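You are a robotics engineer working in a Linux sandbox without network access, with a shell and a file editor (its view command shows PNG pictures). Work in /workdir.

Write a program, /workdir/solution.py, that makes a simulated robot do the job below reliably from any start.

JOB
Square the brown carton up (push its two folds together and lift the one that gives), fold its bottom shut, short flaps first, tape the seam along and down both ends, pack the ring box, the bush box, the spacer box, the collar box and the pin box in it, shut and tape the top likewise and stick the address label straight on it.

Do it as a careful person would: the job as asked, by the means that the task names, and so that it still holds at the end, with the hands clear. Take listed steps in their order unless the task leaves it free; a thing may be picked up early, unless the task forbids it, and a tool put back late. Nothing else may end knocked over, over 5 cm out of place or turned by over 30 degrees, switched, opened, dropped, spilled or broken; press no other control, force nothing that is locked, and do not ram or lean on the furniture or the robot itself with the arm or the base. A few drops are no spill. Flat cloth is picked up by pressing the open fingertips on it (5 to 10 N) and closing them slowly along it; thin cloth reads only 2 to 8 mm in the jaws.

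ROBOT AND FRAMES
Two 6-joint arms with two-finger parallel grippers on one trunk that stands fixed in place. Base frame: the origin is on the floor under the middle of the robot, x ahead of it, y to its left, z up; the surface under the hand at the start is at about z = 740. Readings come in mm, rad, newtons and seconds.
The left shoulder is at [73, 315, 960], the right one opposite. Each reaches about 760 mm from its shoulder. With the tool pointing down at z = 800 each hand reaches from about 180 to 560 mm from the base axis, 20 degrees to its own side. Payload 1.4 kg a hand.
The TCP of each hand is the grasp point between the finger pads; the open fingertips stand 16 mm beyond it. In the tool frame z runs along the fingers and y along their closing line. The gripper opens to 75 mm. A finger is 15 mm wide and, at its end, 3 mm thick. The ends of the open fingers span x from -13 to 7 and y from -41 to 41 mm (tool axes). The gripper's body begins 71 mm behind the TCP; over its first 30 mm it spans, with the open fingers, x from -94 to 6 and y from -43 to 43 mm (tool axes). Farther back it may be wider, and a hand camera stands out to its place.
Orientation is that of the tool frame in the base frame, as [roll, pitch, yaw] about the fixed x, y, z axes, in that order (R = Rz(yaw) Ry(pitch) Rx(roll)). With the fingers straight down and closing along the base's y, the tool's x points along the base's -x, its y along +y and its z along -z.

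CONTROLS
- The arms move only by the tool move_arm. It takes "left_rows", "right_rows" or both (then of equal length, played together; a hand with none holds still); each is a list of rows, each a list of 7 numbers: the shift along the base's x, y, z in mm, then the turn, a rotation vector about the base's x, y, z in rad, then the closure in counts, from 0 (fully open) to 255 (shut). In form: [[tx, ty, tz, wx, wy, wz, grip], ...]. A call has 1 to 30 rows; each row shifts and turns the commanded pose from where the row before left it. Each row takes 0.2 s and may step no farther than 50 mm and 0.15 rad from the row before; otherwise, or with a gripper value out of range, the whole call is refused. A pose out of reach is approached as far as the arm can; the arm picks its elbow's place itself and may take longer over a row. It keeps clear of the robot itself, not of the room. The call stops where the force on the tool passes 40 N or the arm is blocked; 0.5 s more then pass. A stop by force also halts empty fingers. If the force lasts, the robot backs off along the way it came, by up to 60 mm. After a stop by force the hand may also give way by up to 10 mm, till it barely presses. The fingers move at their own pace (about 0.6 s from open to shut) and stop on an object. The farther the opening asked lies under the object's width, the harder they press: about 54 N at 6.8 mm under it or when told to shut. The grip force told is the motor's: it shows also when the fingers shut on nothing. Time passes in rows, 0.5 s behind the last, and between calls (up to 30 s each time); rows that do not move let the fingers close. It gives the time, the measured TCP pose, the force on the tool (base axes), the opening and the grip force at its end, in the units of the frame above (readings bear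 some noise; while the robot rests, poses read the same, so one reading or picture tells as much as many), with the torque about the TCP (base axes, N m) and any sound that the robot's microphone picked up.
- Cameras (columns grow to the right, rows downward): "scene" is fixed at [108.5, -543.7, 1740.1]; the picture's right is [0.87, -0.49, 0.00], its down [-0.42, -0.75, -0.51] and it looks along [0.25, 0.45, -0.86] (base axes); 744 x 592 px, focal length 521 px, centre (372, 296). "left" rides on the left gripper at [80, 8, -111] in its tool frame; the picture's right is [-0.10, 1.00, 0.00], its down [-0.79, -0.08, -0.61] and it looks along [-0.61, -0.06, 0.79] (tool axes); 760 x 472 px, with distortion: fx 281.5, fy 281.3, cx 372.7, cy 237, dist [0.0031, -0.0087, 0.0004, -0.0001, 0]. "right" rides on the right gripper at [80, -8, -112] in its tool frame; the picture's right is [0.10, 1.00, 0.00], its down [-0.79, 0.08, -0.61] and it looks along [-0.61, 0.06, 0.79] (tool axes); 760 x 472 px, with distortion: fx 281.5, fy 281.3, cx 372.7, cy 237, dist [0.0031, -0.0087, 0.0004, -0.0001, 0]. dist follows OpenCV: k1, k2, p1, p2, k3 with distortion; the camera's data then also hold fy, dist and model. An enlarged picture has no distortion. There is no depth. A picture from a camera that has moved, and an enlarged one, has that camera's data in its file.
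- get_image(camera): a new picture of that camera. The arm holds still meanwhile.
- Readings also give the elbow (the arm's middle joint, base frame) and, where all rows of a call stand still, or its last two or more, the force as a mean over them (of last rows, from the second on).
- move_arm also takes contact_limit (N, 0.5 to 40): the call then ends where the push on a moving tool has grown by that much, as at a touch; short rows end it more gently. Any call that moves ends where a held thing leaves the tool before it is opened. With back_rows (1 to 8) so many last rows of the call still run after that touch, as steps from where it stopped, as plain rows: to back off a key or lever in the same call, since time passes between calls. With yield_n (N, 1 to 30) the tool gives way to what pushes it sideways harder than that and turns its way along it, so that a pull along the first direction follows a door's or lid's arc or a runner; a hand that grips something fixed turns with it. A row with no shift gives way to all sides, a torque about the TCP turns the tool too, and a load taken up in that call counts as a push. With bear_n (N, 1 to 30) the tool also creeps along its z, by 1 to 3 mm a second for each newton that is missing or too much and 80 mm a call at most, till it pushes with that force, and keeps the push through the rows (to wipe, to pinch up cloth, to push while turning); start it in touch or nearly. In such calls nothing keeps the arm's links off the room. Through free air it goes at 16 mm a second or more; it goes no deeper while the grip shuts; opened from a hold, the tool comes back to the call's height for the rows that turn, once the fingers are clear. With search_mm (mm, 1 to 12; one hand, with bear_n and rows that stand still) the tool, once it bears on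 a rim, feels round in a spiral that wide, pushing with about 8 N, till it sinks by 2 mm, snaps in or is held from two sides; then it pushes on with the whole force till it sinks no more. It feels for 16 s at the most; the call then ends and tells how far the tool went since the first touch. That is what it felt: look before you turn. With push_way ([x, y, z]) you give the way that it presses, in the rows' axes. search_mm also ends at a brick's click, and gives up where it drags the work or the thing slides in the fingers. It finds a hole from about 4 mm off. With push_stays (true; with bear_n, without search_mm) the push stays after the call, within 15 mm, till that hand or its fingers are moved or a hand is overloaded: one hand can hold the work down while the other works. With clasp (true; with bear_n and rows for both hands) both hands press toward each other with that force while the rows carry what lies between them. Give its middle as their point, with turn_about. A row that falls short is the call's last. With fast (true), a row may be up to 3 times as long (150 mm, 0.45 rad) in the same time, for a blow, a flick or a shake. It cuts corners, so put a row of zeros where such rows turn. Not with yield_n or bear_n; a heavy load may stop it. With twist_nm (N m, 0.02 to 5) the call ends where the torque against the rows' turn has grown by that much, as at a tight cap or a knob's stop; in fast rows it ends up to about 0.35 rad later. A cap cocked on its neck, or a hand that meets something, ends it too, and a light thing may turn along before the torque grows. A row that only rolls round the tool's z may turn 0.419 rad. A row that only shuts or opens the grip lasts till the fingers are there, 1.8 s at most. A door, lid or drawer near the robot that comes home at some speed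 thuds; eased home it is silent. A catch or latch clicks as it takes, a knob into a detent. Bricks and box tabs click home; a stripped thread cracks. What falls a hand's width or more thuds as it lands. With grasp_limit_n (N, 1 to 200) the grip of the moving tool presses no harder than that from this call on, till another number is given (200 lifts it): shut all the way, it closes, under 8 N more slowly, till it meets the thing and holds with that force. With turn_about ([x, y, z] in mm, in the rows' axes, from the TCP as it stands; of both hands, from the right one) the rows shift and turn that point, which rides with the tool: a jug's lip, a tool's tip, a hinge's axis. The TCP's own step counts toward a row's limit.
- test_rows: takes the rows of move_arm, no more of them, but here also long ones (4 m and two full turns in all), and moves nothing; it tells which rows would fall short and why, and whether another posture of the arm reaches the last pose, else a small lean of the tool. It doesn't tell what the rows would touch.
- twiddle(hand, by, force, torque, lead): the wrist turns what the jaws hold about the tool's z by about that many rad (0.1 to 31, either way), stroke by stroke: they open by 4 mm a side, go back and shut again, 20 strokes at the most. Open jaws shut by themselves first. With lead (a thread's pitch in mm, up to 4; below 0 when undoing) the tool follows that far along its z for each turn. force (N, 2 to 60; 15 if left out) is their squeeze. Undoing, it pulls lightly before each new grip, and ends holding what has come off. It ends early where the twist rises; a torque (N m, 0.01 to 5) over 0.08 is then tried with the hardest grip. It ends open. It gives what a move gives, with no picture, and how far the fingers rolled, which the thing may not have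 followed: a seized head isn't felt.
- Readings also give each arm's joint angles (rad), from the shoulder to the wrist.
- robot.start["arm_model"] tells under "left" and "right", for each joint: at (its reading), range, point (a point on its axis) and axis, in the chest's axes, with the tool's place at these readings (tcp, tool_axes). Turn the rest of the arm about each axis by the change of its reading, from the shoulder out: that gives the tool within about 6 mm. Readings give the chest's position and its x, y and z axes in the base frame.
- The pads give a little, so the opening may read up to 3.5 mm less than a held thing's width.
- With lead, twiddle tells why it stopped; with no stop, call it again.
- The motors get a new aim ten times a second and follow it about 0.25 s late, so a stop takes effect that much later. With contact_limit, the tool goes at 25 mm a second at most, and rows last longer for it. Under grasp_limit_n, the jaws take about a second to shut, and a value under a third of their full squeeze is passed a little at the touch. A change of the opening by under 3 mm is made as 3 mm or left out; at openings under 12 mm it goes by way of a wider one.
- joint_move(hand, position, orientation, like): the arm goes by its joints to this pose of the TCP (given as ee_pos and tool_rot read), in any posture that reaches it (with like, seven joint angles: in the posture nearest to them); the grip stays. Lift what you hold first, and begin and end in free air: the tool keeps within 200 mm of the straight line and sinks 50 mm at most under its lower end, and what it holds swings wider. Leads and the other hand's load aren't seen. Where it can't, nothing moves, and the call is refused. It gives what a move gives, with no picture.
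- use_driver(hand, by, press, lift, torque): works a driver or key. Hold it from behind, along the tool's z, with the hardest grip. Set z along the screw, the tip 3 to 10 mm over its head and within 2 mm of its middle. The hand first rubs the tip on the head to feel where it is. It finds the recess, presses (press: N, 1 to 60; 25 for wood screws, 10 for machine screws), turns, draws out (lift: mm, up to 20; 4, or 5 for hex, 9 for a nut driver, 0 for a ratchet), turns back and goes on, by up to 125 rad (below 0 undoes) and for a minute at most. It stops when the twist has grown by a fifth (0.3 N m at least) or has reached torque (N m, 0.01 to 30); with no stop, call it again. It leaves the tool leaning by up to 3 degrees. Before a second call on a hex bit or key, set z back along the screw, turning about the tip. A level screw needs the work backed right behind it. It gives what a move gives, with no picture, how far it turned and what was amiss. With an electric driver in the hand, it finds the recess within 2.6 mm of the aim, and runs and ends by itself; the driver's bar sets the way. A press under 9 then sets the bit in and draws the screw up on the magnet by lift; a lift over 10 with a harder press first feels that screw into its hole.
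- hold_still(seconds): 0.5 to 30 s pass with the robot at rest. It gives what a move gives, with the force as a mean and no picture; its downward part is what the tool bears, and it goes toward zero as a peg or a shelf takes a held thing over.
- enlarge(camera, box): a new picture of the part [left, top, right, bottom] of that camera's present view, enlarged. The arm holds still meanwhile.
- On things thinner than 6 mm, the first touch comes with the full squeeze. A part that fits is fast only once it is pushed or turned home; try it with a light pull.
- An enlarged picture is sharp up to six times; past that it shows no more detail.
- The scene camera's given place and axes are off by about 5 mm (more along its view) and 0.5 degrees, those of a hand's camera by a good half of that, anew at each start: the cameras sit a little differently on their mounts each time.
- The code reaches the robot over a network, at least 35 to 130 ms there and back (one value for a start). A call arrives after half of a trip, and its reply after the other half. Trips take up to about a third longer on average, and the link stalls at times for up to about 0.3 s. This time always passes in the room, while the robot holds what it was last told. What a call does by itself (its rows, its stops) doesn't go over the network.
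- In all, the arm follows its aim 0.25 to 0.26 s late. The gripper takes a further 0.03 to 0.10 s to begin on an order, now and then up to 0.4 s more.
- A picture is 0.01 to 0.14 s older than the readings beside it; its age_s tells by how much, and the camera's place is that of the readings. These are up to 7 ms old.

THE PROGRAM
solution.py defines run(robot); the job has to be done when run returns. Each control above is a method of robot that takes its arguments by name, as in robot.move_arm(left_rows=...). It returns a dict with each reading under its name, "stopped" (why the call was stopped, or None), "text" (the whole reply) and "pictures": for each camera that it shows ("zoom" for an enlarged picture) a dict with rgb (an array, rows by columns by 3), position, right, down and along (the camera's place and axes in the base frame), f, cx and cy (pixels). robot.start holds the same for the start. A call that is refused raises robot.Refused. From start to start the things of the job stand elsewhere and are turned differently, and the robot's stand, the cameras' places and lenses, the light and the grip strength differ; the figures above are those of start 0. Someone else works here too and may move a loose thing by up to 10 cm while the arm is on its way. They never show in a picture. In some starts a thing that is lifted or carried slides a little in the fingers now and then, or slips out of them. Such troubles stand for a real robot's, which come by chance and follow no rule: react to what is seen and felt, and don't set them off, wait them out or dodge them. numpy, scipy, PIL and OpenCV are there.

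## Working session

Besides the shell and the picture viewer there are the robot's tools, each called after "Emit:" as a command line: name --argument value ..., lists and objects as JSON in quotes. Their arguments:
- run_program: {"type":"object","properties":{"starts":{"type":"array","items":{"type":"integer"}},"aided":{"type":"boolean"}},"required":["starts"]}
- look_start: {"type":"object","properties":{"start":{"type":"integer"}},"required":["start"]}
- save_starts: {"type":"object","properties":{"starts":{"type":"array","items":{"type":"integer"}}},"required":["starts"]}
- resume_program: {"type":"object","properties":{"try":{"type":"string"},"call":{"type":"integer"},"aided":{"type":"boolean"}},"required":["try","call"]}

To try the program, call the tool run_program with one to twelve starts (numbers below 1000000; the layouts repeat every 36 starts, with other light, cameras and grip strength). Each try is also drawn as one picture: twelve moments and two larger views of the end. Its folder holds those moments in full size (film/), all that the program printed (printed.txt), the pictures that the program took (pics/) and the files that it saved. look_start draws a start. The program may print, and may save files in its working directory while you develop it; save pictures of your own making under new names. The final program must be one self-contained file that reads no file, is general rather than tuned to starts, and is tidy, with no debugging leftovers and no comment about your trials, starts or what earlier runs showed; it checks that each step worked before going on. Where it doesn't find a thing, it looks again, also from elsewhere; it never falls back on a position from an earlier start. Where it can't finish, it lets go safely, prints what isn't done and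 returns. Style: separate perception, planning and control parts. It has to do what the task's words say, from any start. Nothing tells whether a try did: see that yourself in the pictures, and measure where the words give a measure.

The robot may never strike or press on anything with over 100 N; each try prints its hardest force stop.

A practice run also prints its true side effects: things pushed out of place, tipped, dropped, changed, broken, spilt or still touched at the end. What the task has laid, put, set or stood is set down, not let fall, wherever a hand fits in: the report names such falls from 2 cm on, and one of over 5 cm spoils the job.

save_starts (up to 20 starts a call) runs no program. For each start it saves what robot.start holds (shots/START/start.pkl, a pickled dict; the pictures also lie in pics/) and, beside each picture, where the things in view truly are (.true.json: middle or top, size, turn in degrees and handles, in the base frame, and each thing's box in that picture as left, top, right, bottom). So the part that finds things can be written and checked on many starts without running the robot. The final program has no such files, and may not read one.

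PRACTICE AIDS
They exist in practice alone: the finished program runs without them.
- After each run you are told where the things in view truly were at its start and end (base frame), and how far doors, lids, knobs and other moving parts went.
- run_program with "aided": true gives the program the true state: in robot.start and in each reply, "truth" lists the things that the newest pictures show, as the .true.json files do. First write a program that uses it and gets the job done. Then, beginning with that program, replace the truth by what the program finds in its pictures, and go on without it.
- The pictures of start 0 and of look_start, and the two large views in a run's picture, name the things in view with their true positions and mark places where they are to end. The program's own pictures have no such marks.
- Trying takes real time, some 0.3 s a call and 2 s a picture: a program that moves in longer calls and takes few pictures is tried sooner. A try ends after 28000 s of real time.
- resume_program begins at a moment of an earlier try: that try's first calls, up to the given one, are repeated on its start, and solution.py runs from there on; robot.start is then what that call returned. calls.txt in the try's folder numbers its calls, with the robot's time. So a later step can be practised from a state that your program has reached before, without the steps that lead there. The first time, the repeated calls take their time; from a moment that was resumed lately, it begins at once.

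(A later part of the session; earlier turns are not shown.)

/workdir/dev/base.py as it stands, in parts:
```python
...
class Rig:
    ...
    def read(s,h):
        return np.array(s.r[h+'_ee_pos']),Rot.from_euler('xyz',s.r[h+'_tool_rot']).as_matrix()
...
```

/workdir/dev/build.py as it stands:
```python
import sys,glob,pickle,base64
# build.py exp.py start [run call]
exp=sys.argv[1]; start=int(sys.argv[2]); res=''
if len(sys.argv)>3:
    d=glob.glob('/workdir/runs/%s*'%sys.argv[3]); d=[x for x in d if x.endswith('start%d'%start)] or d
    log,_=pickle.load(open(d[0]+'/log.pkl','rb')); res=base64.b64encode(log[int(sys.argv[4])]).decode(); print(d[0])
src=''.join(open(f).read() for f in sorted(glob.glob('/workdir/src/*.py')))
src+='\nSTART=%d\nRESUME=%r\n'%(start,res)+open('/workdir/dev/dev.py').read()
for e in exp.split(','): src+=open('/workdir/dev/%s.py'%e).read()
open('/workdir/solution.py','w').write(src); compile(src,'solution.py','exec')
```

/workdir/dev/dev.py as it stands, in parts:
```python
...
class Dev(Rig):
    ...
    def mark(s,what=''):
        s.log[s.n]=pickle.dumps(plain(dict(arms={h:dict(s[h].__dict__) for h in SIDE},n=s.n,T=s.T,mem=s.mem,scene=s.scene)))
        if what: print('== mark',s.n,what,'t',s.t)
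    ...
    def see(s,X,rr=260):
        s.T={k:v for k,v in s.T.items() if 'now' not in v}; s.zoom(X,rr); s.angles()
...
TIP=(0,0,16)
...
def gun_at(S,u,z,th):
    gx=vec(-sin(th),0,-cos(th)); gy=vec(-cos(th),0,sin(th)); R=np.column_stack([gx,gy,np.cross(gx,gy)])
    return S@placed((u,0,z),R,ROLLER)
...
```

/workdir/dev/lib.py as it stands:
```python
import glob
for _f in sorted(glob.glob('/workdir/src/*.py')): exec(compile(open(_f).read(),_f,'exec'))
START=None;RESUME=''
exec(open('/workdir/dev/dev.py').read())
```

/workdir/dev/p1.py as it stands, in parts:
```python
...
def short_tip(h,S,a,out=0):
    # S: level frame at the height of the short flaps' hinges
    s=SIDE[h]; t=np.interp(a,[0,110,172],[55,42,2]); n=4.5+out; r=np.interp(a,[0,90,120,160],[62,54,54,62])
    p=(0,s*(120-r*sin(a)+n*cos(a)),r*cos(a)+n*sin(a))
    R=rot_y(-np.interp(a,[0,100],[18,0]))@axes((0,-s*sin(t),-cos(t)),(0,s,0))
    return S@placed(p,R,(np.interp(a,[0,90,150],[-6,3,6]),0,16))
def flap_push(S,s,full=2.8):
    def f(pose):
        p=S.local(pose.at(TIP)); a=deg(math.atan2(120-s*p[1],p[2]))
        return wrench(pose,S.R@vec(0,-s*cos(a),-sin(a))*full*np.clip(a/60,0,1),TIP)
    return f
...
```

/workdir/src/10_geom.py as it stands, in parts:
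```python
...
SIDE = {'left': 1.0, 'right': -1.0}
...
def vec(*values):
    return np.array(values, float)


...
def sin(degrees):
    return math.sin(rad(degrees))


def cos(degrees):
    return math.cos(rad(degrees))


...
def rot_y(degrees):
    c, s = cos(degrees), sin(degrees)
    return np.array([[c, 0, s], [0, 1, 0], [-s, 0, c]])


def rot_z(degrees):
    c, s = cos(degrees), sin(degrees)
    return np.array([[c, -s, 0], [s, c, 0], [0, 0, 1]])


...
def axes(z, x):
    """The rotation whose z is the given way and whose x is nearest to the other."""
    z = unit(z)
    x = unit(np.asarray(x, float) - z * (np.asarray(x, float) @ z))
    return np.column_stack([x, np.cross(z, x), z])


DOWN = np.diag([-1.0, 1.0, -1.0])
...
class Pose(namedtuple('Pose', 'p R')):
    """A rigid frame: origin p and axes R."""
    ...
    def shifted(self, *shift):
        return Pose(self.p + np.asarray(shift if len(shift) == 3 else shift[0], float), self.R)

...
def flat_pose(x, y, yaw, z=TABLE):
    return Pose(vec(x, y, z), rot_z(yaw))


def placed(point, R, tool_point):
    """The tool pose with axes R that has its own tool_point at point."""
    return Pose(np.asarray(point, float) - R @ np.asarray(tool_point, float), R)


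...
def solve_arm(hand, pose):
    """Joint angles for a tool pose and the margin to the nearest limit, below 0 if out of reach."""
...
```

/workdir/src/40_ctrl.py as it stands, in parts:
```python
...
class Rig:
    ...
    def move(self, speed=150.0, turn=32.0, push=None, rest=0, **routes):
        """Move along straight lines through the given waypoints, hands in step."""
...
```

View /workdir/view/m.png

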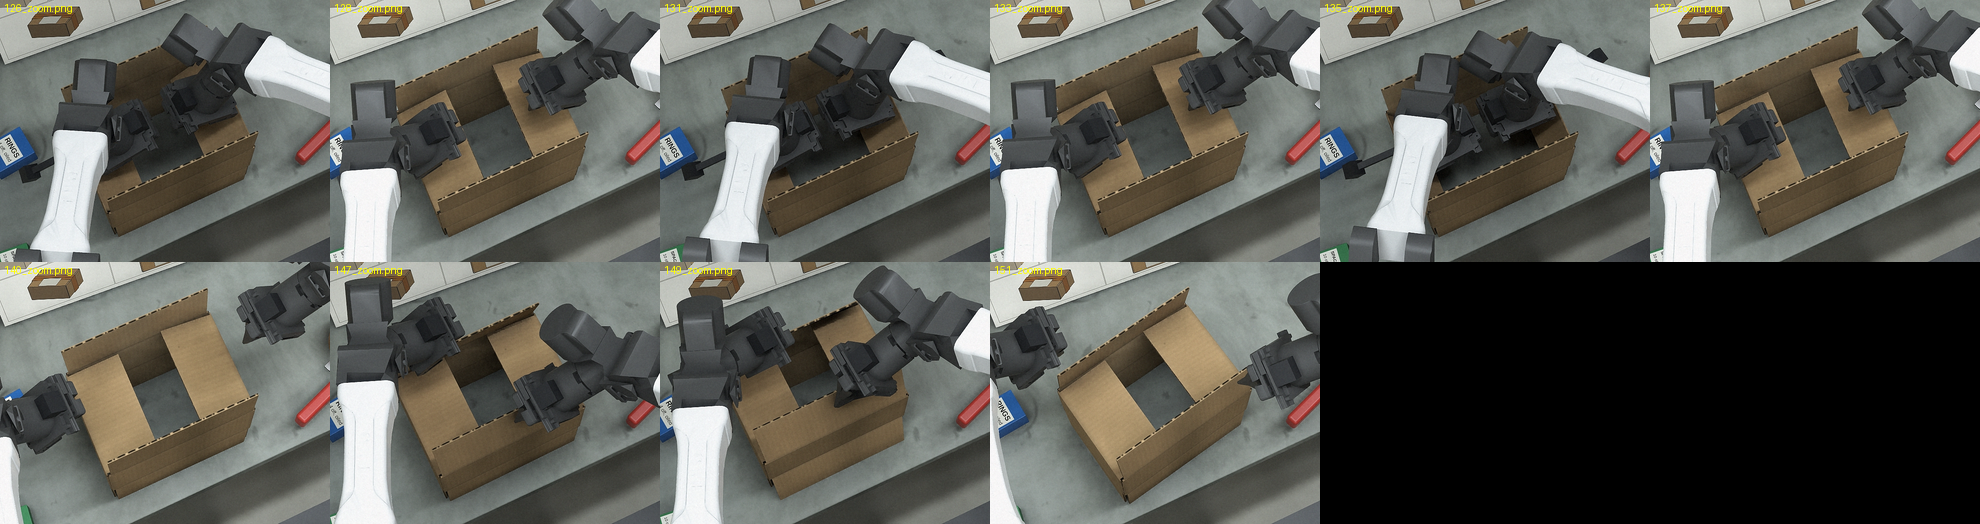

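```bash
cd /workdir; cat > dev/e28.py <<'E'
@guarded
def run(g):
    g.say=False
    S=flat_pose(413,10,0,923)
    both=lambda a,**k:{h:short_tip(h,S,a,**k) for h in SIDE}
    push={h:flap_push(S,s,5) for h,s in SIDE.items()}
    g.move(**both(70))
    g.move(70,push=push,**{h:[both(a)[h] for a in np.linspace(70,177,12)] for h in SIDE}); g.see(S.p,200)
    g.move(70,**{h:[both(a)[h] for a in np.linspace(177,75,8)]+[both(75)[h].shifted(0,SIDE[h]*70,50)] for h in SIDE}); g.see(S.p,200); g.mark('deep')
    # reopen the left flap with the right hand; the left hand is kept away
    g.move(left=g['left'].aim.shifted(0,130,0))
    def P(a,n=-8,r=70): return S@placed((0,120-r*sin(a)+n*cos(a),r*cos(a)+n*sin(a)),rot_y(-15)@axes((0,sin(50),-cos(50)),(0,-1,0)),TIP)
    g.move(right=[P(100,-12,105).shifted(0,-20,60),P(100,-12,105)]); g.move(50,right=P(100,-14,76))
    for a in (45,):
        g.move(60,right=[P(b,-6,74) for b in np.linspace(100,0,8)]); g.see(S.p,200)
        g.move(60,right=g['right'].aim.shifted(0,-40,60)); g.see(S.p,200)
E
python3 dev/build.py p1,e28 6 027 107
```

```text
/workdir/runs/027_start6
```

Emit:
resume_program --try "027_start6" --call 107 --aided true

```text
start 6: the program ran to its end; ended at 172 s after 12 calls; force stops 0; side effects: none; picture: runs/028_start6/film.png
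truly, at the start (base frame, mm): brown carton middle [502.0, 14.0, 742.0], turned -88.0 degrees; ring box middle [533.0, 234.0, 760.0], turned -174.0 degrees; brown carton inside top [457.0, 13.0, 828.0], turned -88.0 degrees; bush box middle [364.0, 417.0, 757.0], turned -82.0 degrees; spacer box middle [357.0, 302.0, 755.0], turned 174.0 degrees; collar box middle [513.0, 358.0, 756.0], turned 44.0 degrees; pin box middle [321.0, -524.0, 754.0], turned 103.0 degrees; address label middle [632.0, 310.0, 815.0], turned -103.0 degrees; red tape gun middle [484.0, -373.0, 769.0], turned -3.0 degrees; brown carton right bottom flap middle [417.0, -193.0, 745.0], turned to -0.0 degrees (shut 90.0, open 0.0); brown carton back bottom flap middle [412.0, -158.0, 752.0], turned to 0.0 degrees (shut 90.0, open 0.0); delivery note pad middle [530.0, 470.0, 746.0], turned -93.0 degrees; twine spool middle [610.0, -570.0, 785.0], turned -90.0 degrees; brown carton back wall middle [506.0, -156.0, 752.0], turned to 178.0 degrees (shut 90.0, open 0.0); brown carton right top flap middle [597.0, -188.0, 745.0], turned to -0.0 degrees (shut 90.0, open 0.0)
truly, at the end (base frame, mm): brown carton middle [326.0, 36.0, 876.0], turned -90.0 degrees; ring box middle [533.0, 234.0, 760.0], turned -174.0 degrees; bush box middle [364.0, 417.0, 757.0], turned -82.0 degrees; spacer box middle [357.0, 302.0, 755.0], turned 174.0 degrees; collar box middle [513.0, 358.0, 756.0], turned 44.0 degrees; pin box middle [321.0, -524.0, 754.0], turned 103.0 degrees; address label middle [632.0, 310.0, 815.0], turned -103.0 degrees; brown carton front bottom flap middle [325.0, 36.0, 970.0], turned to -1.4 degrees (shut 90.0, open 0.0); brown carton back bottom flap middle [501.0, 29.0, 970.0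], turned to -1.4 degrees (shut 90.0, open 0.0); brown carton left bottom flap middle [411.0, 112.0, 917.0], turned to 97.8 degrees (shut 90.0, open 0.0); brown carton left wall middle [413.0, 155.0, 876.0], turned to 87.7 degrees (shut 90.0, open 0.0); brown carton right bottom flap middle [414.0, -46.0, 917.0], turned to 97.9 degrees (shut 90.0, open 0.0); brown carton back wall middle [499.0, 29.0, 876.0], turned to 92.3 degrees (shut 90.0, open 0.0); brown carton right wall middle [413.0, -89.0, 876.0], turned to 87.7 degrees (shut 90.0, open 0.0); brown carton left top flap middle [413.0, 154.0, 787.0], turned to 1.3 degrees (shut 90.0, open 0.0); brown carton front top flap middle [326.0, 36.0, 783.0], turned to 0.6 degrees (shut 90.0, open 0.0)
truly, parts that move: brown carton right bottom flap turns from 90 (shut) to 0 (open) degrees: -0 at the start, -0.4 to 172 on the way, 97.9 at the end; brown carton back bottom flap turns from 90 (shut) to 0 (open) degrees: 0 at the start, -1.5 to 0 on the way, -1.4 at the end; brown carton back wall turns from 90 (shut) to 0 (open) degrees: 178 at the start, 91.2 to 178 on the way, 92.3 at the end; brown carton right top flap turns from 90 (shut) to 0 (open) degrees: -0 at the start, -0 to -0 on the way, -0 at the end; brown carton left bottom flap turns from 90 (shut) to 0 (open) degrees: 0 at the start, 0 to 172 on the way, 97.8 at the end; brown carton right wall turns from 90 (shut) to 0 (open) degrees: 88.8 at the start, 87.7 to 88.8 on the way, 87.7 at the end; brown carton left wall turns from 90 (shut) to 0 (open) degrees: 88.8 at the start, 87.7 to 88.8 on the way, 87.7 at the end; brown carton front bottom flap turns from 90 (shut) to 0 (open) degrees: 1.2 at the start, -1.5 to 1.2 on the way, -1.4 at the end
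   #110 bb=-1 fb=-2 lb=172 rb=172 lt=1 rt=-0 bw=92 lw=88 rw=88 [326.0, 15.0, 876.0] [240.0, 101.0, 4.0] -90.0 90
   #112 bb=-1 fb=-2 lb=100 rb=100 lt=1 rt=-0 bw=92 lw=88 rw=88 [326.0, 15.0, 876.0] [240.0, 101.0, 4.0] -90.0 90
== mark 112 deep t 160.6
  !! reach left [ 412.   288.2 1003.8] [ -12.8   19.7   80.7   88.4   44.4 -108.5] -0.4
   #117 bb=-1 fb=-1 lb=98 rb=98 ft=1 lt=1 bw=92 lw=88 rw=88 [326.0, 36.0, 876.0] [240.0, 101.0, 4.0] -90.0 90
   #119 bb=-1 fb=-1 lb=98 rb=98 ft=1 lt=1 bw=92 lw=88 rw=88 [326.0, 36.0, 876.0] [240.0, 101.0, 4.0] -90.0 90
```

```bash
cd /workdir; cat > dev/t9.py <<'E'
exec(open('/workdir/dev/lib.py').read()); exec(open('/workdir/dev/p1.py').read())
def grasp(s,al): return Pose(vec(s,0,0),rot_y(-al)@rot_z(180)@DOWN)
pts=[(-150,-55,-15),(-137,5,-10),(0,12,0),(125,12,30),(137,-5,60),(137,-55,60),(137,-55,38)]
for al in (0,12):
  Gp=grasp(45,al)
  for yaw in (90,100,110,120):
    print('al',al,'yaw',yaw)
    for x in (380,420,460,500):
      row=[]
      for y in (-150,-100,-50,0):
        r=[]
        for top in (849,931):
            S=flat_pose(x,y,yaw,top); ms=[solve_arm('right',gun_at(S,u,z,th)@Gp)[1] for u,z,th in pts]; r.append('%4d@%d'%(min(ms),np.argmin(ms)))
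        row.append(''.join(r))
      print(x,' |'.join(row))
E
python3 dev/t9.py
```

```text
al 0 yaw 90
380    3@0  16@4 |   0@0  14@4 |  -1@0   3@4 | -21@4 -28@4
420   10@0  20@4 |   7@0  18@4 |   2@4  -4@4 | -28@4 -35@4
460   17@0  24@4 |  15@0  16@4 |  -6@4 -13@4 | -37@4 -44@4
500   18@0  28@4 |  12@4   4@4 | -17@4 -24@4 | -47@4 -53@4
al 0 yaw 100
380   13@0  20@4 |   9@0  19@4 |   7@0  18@4 |   7@0   0@4
420   17@0  25@4 |  17@0  23@4 |  15@0  22@4 |   2@4  -5@4
460   19@0  30@4 |  18@0  28@4 |  18@0  19@4 |  -4@4 -11@4
500   22@0  34@4 |  21@0  32@4 |  17@4  10@4 | -13@4 -20@4
al 0 yaw 110
380   15@5  25@4 |  17@0  24@4 |  17@0  24@4 |  17@0  23@4
420   16@5  31@4 |  19@0  29@4 |  18@0  28@4 |  18@0  27@4
460   18@5  33@5 |  22@0  34@4 |  21@0  33@4 |  21@0  22@4
500   20@5  34@5 |  26@0  39@4 |  25@0  37@4 |  23@4  15@4
al 0 yaw 120
380    6@5  25@5 |  14@5  30@4 |  19@0  29@4 |  19@0  29@4
420    7@5  26@5 |  15@5  31@5 |  22@0  34@4 |  22@0  34@4
460    8@5  27@5 |  16@5  31@5 |  24@5  38@5 |  26@0  38@4
500   10@5  28@5 |  18@5  33@5 |  26@5  39@5 |  31@0  43@4
al 12 yaw 90
380    7@4   7@4 |   2@4 -11@4 | -33@4 -47@4 | -70@4 -83@4
420   11@4  11@4 |   2@4 -10@4 | -31@4 -43@4 | -65@4 -77@4
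460   14@4  13@4 |  -4@4 -16@4 | -36@4 -47@4 | -68@4 -79@4
500   15@4   3@4 | -13@4 -25@4 | -44@4 -55@4 | -75@4 -85@4
al 12 yaw 100
380   11@4  11@4 |  10@4  10@4 |   8@4  -4@4 | -25@4 -37@4
420   16@4  16@4 |  14@4  14@4 |   6@4  -6@4 | -26@4 -37@4
460   20@4  20@4 |  18@4  18@4 |   0@4 -10@4 | -31@4 -42@4
500   24@4  24@4 |  21@4  11@4 |  -7@4 -18@4 | -38@4 -48@4
al 12 yaw 110
380   15@4  15@4 |  15@4  15@4 |  14@4  14@4 |  12@4   0@4
420   20@4  20@4 |  19@4  19@4 |  18@4  18@4 |  10@4  -1@4
460   25@4  25@4 |  24@4  24@4 |  22@4  22@4 |   6@4  -5@4
500   30@4  30@4 |  28@4  28@4 |  26@4  19@4 |   0@4 -10@4
al 12 yaw 120
380   20@4  20@4 |  19@4  19@4 |  19@4  19@4 |  19@4  19@4
420   25@4  25@4 |  24@4  24@4 |  24@4  24@4 |  23@4  23@4
460   30@5  31@4 |  30@4  30@4 |  28@4  28@4 |  27@4  27@4
500   30@5  37@4 |  35@4  35@4 |  33@4  33@4 |  31@4  28@4
```

```bash
cd /workdir; ls; ls dev src; cat src/10_geom.py src/15_shapes.py
```

```text
dev
pics
runs
shots
solution.py
src
start0
view
dev:
ba.py
ba2.py
base.py
build.py
dev.py
e1.py
e10.py
e11.py
e12.py
e13.py
e14.py
e15.py
e16.py
e17.py
e18.py
e19.py
e2.py
e20.py
e21.py
e22.py
e23.py
e24.py
e25.py
e26.py
e27.py
e28.py
e3.py
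e4.py
e5.py
e6.py
kin0.py
lay.py
lib.py
mont.py
p1.py
rect.py
summ.py
t10.py
t11.py
t12.py
t2.py
t3.py
t4.py
t6.py
t7.py
t8.py
t9.py
t_kin.py

src:
10_geom.py
15_shapes.py
40_ctrl.py
import math
from collections import namedtuple

import cv2
import numpy as np
from scipy import ndimage
from scipy.optimize import least_squares
from scipy.spatial.transform import Rotation

# =============================================================================
# Geometry and arm kinematics (mm, base frame)
# =============================================================================

TABLE = 740.0
SIDE = {'left': 1.0, 'right': -1.0}
OTHER = {'left': 'right', 'right': 'left'}
rad, deg = math.radians, math.degrees


class Trouble(Exception):
    """A step could not be done or did not check out."""


def vec(*values):
    return np.array(values, float)


def norm(v):
    return float(np.linalg.norm(v))


def unit(v):
    return np.asarray(v, float) / norm(v)


def sin(degrees):
    return math.sin(rad(degrees))


def cos(degrees):
    return math.cos(rad(degrees))


def wrap(angle, period=360.0):
    return (angle + period / 2) % period - period / 2


def rot_x(degrees):
    c, s = cos(degrees), sin(degrees)
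    return np.array([[1, 0, 0], [0, c, -s], [0, s, c]])


def rot_y(degrees):
    c, s = cos(degrees), sin(degrees)
    return np.array([[c, 0, s], [0, 1, 0], [-s, 0, c]])


def rot_z(degrees):
    c, s = cos(degrees), sin(degrees)
    return np.array([[c, -s, 0], [s, c, 0], [0, 0, 1]])


def to_rotvec(R):
    return Rotation.from_matrix(R).as_rotvec()


def from_rotvec(w):
    return Rotation.from_rotvec(w).as_matrix()


def axes(z, x):
    """The rotation whose z is the given way and whose x is nearest to the other."""
    z = unit(z)
    x = unit(np.asarray(x, float) - z * (np.asarray(x, float) @ z))
    return np.column_stack([x, np.cross(z, x), z])


DOWN = np.diag([-1.0, 1.0, -1.0])
UP = vec(0, 0, 1)


class Pose(namedtuple('Pose', 'p R')):
    """A rigid frame: origin p and axes R."""

    def __matmul__(self, other):
        return Pose(self.p + self.R @ other.p, self.R @ other.R)

    def at(self, *point):
        """Local point(s) in the outer frame."""
        local = np.asarray(point if len(point) == 3 else point[0], float)
        return self.p + local @ self.R.T

    def local(self, point):
        return (np.asarray(point, float) - self.p) @ self.R

    def inverse(self):
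        return Pose(-self.R.T @ self.p, self.R.T)

    def shifted(self, *shift):
        return Pose(self.p + np.asarray(shift if len(shift) == 3 else shift[0], float), self.R)

    def backed(self, distance):
        return Pose(self.p - distance * self.R[:, 2], self.R)

    def toward(self, other, share):
        turn = to_rotvec(other.R @ self.R.T)
        return Pose(self.p + share * (other.p - self.p), from_rotvec(share * turn) @ self.R)

    def gap(self, other):
        """Distance (mm) and angle (degrees) to another frame."""
        return norm(other.p - self.p), deg(norm(to_rotvec(other.R @ self.R.T)))

    @property
    def yaw(self):
        return deg(math.atan2(self.R[1, 0], self.R[0, 0]))


def flat_pose(x, y, yaw, z=TABLE):
    return Pose(vec(x, y, z), rot_z(yaw))


def placed(point, R, tool_point):
    """The tool pose with axes R that has its own tool_point at point."""
    return Pose(np.asarray(point, float) - R @ np.asarray(tool_point, float), R)


LIMITS = np.degrees([[-2.58, 3.02], [-1.536, 2.059], [0.035, 3.054],
                     [-1.536, 1.536], [0.035, 3.107], [-2.059, 2.059]])
UPPER_ARM, FOREARM, WRIST = 264.0, vec(245, 0, 60), 74.0
WRIST_TO_TCP = vec(44, 0, 166.3)
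TOOL_AT_ZERO = np.array([[0, 0, 1.0], [0, 1, 0], [-1, 0, 0]])


def arm_links(hand, q):
    """Frames of the upper arm, forearm, wrist link, wrist and tool for joint angles in degrees."""
    s = SIDE[hand]
    R = rot_z(-s * q[0])
    upper = Pose(vec(60, 300 * s, 960) + 20 * R[:, 0], R @ rot_y(q[1]))
    fore = Pose(upper.at(0, 0, UPPER_ARM), upper.R @ rot_y(q[2] - 90))
    link = Pose(fore.at(FOREARM), fore.R @ rot_y(q[3]))
    wrist = Pose(link.at(WRIST, 0, 0), link.R @ rot_z(s * (q[4] - 90)))
    R = wrist.R @ rot_x(-s * q[5]) @ TOOL_AT_ZERO
    return upper, fore, link, wrist, Pose(wrist.p + R @ WRIST_TO_TCP, R)


def tool_pose(hand, q):
    return arm_links(hand, q)[-1]


def solve_arm(hand, pose):
    """Joint angles for a tool pose and the margin to the nearest limit, below 0 if out of reach."""
    s = SIDE[hand]
    wrist = pose.p - pose.R @ WRIST_TO_TCP - vec(60, 300 * s, 960)
    swing = deg(math.atan2(wrist[1], wrist[0]))
    wrist = rot_z(-swing) @ wrist - vec(20, 0, 0)
    R = rot_z(-swing) @ pose.R
    sideways = deg(math.asin(min(1.0, max(-1.0, R[1, 2]))))
    pitch = deg(math.atan2(-R[2, 2], R[0, 2]))
    pitch += 360 if pitch < -115 else 0
    rest = (rot_y(pitch) @ rot_z(sideways)).T @ R @ TOOL_AT_ZERO.T
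    roll = deg(math.atan2(rest[2, 1], rest[1, 1]))
    joint = wrist - WRIST * vec(cos(pitch), 0, -sin(pitch))
    span, fore = math.hypot(joint[0], joint[2]), norm(FOREARM)
    bend = deg(math.acos(min(1.0, max(-1.0, (span ** 2 - UPPER_ARM ** 2 - fore ** 2) / (2 * UPPER_ARM * fore)))))
    lift = deg(math.atan2(joint[0], joint[2]) - math.atan2(fore * sin(bend), UPPER_ARM + fore * cos(bend)))
    elbow = bend + deg(math.atan2(FOREARM[2], FOREARM[0]))
    q = vec(-s * swing, lift, elbow, pitch + 90 - lift - elbow, s * sideways + 90, -s * roll)
    return q, min((q - LIMITS[:, 0]).min(), (LIMITS[:, 1] - q).min(), (UPPER_ARM + fore - span) / 1.5)


def jacobian(hand, q):
    """Tool motion (m, rad) for each radian of each joint."""
    s = SIDE[hand]
    upper, fore, link, wrist, tool = arm_links(hand, q)
    ways = [-s * UP, upper.R[:, 1], fore.R[:, 1], link.R[:, 1], s * link.R[:, 2], -s * wrist.R[:, 0]]
    points = [vec(60, 300 * s, 0), upper.p, fore.p, link.p, wrist.p, wrist.p]
    return np.array([np.r_[np.cross(w, tool.p - p) / 1000, w] for w, p in zip(ways, points)]).T


# =============================================================================
# Shapes: the hand as points, things as blocks and drums
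# =============================================================================

class Block(namedtuple('Block', 'pose half')):
    def distance(self, points):
        d = np.abs(self.pose.local(points)) - self.half
        return np.linalg.norm(np.maximum(d, 0), axis=-1) + np.minimum(d.max(axis=-1), 0)


class Drum(namedtuple('Drum', 'pose radius half')):
    def distance(self, points):
        p = self.pose.local(points)
        d = np.stack([np.hypot(p[..., 0], p[..., 1]) - self.radius, np.abs(p[..., 2]) - self.half], axis=-1)
        return np.linalg.norm(np.maximum(d, 0), axis=-1) + np.minimum(d.max(axis=-1), 0)


def block(pose, low, high):
    low, high = vec(*low), vec(*high)
    return Block(Pose(pose.at((low + high) / 2), pose.R), np.abs(high - low) / 2)


def shell(low, high, step=16.0):
    """Points on the faces of a box."""
    ticks = [np.linspace(a, b, int(math.ceil(abs(b - a) / step)) + 1) for a, b in zip(low, high)]
    grid = np.stack(np.meshgrid(*ticks, indexing='ij'), axis=-1).reshape(-1, 3)
    return grid[(np.isclose(grid, low) | np.isclose(grid, high)).any(axis=1)]


def ring(centre, radius, count=12):
    a = np.linspace(0, 2 * math.pi, count, endpoint=False)
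    return np.asarray(centre, float) + radius * np.column_stack([np.cos(a), np.sin(a), 0 * a])


ORIGIN = Pose(np.zeros(3), np.eye(3))
BASE_PLATE = block(ORIGIN, (-70, -430, 792), (170, 430, 852))
FINGER_SECTIONS = ((16, -9, 3), (8, -17, 5.5), (0, -25, 8), (-10, -35, 11), (-20, -45, 15),
                   (-30, -57, 19), (-40, -75, 23), (-52, -97, 23))        # z, least x, thickness
FINGER = np.vstack([shell((x, 0, z), (6, t, z), 12.0) for z, x, t in FINGER_SECTIONS])
PALM = np.vstack([shell((-97, -43, -82), (5, 43, -55)), shell((0, -8, -126), (66, 8, -112)),
                  shell((66, -22, -132), (98, 22, -102))] + [ring((-44, 0, z), 30) for z in range(-95, -200, -17)])
WRIST_MOTOR = shell((-36, -30, 25), (36, 30, 95), 24.0)
FOREARM_POINTS = np.vstack([shell((60, -32, 25), (275, 32, 95), 32.0)])


def hand_points(gap):
    """The gripper and its camera in the tool frame."""
    finger = FINGER + (0, gap / 2, 0)
    return np.vstack([finger, finger * (1, -1, 1), PALM])


def arm_points(hand, pose, gap):
    """The gripper, wrist and forearm in the base frame."""
    _, fore, link, _, _ = arm_links(hand, solve_arm(hand, pose)[0])
    return np.vstack([pose.at(hand_points(gap)), link.at(WRIST_MOTOR + (WRIST, 0, 0)), fore.at(FOREARM_POINTS)])


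def clearance(points, solids):
    return min([float(solid.distance(points).min()) for solid in solids], default=1e3)
```

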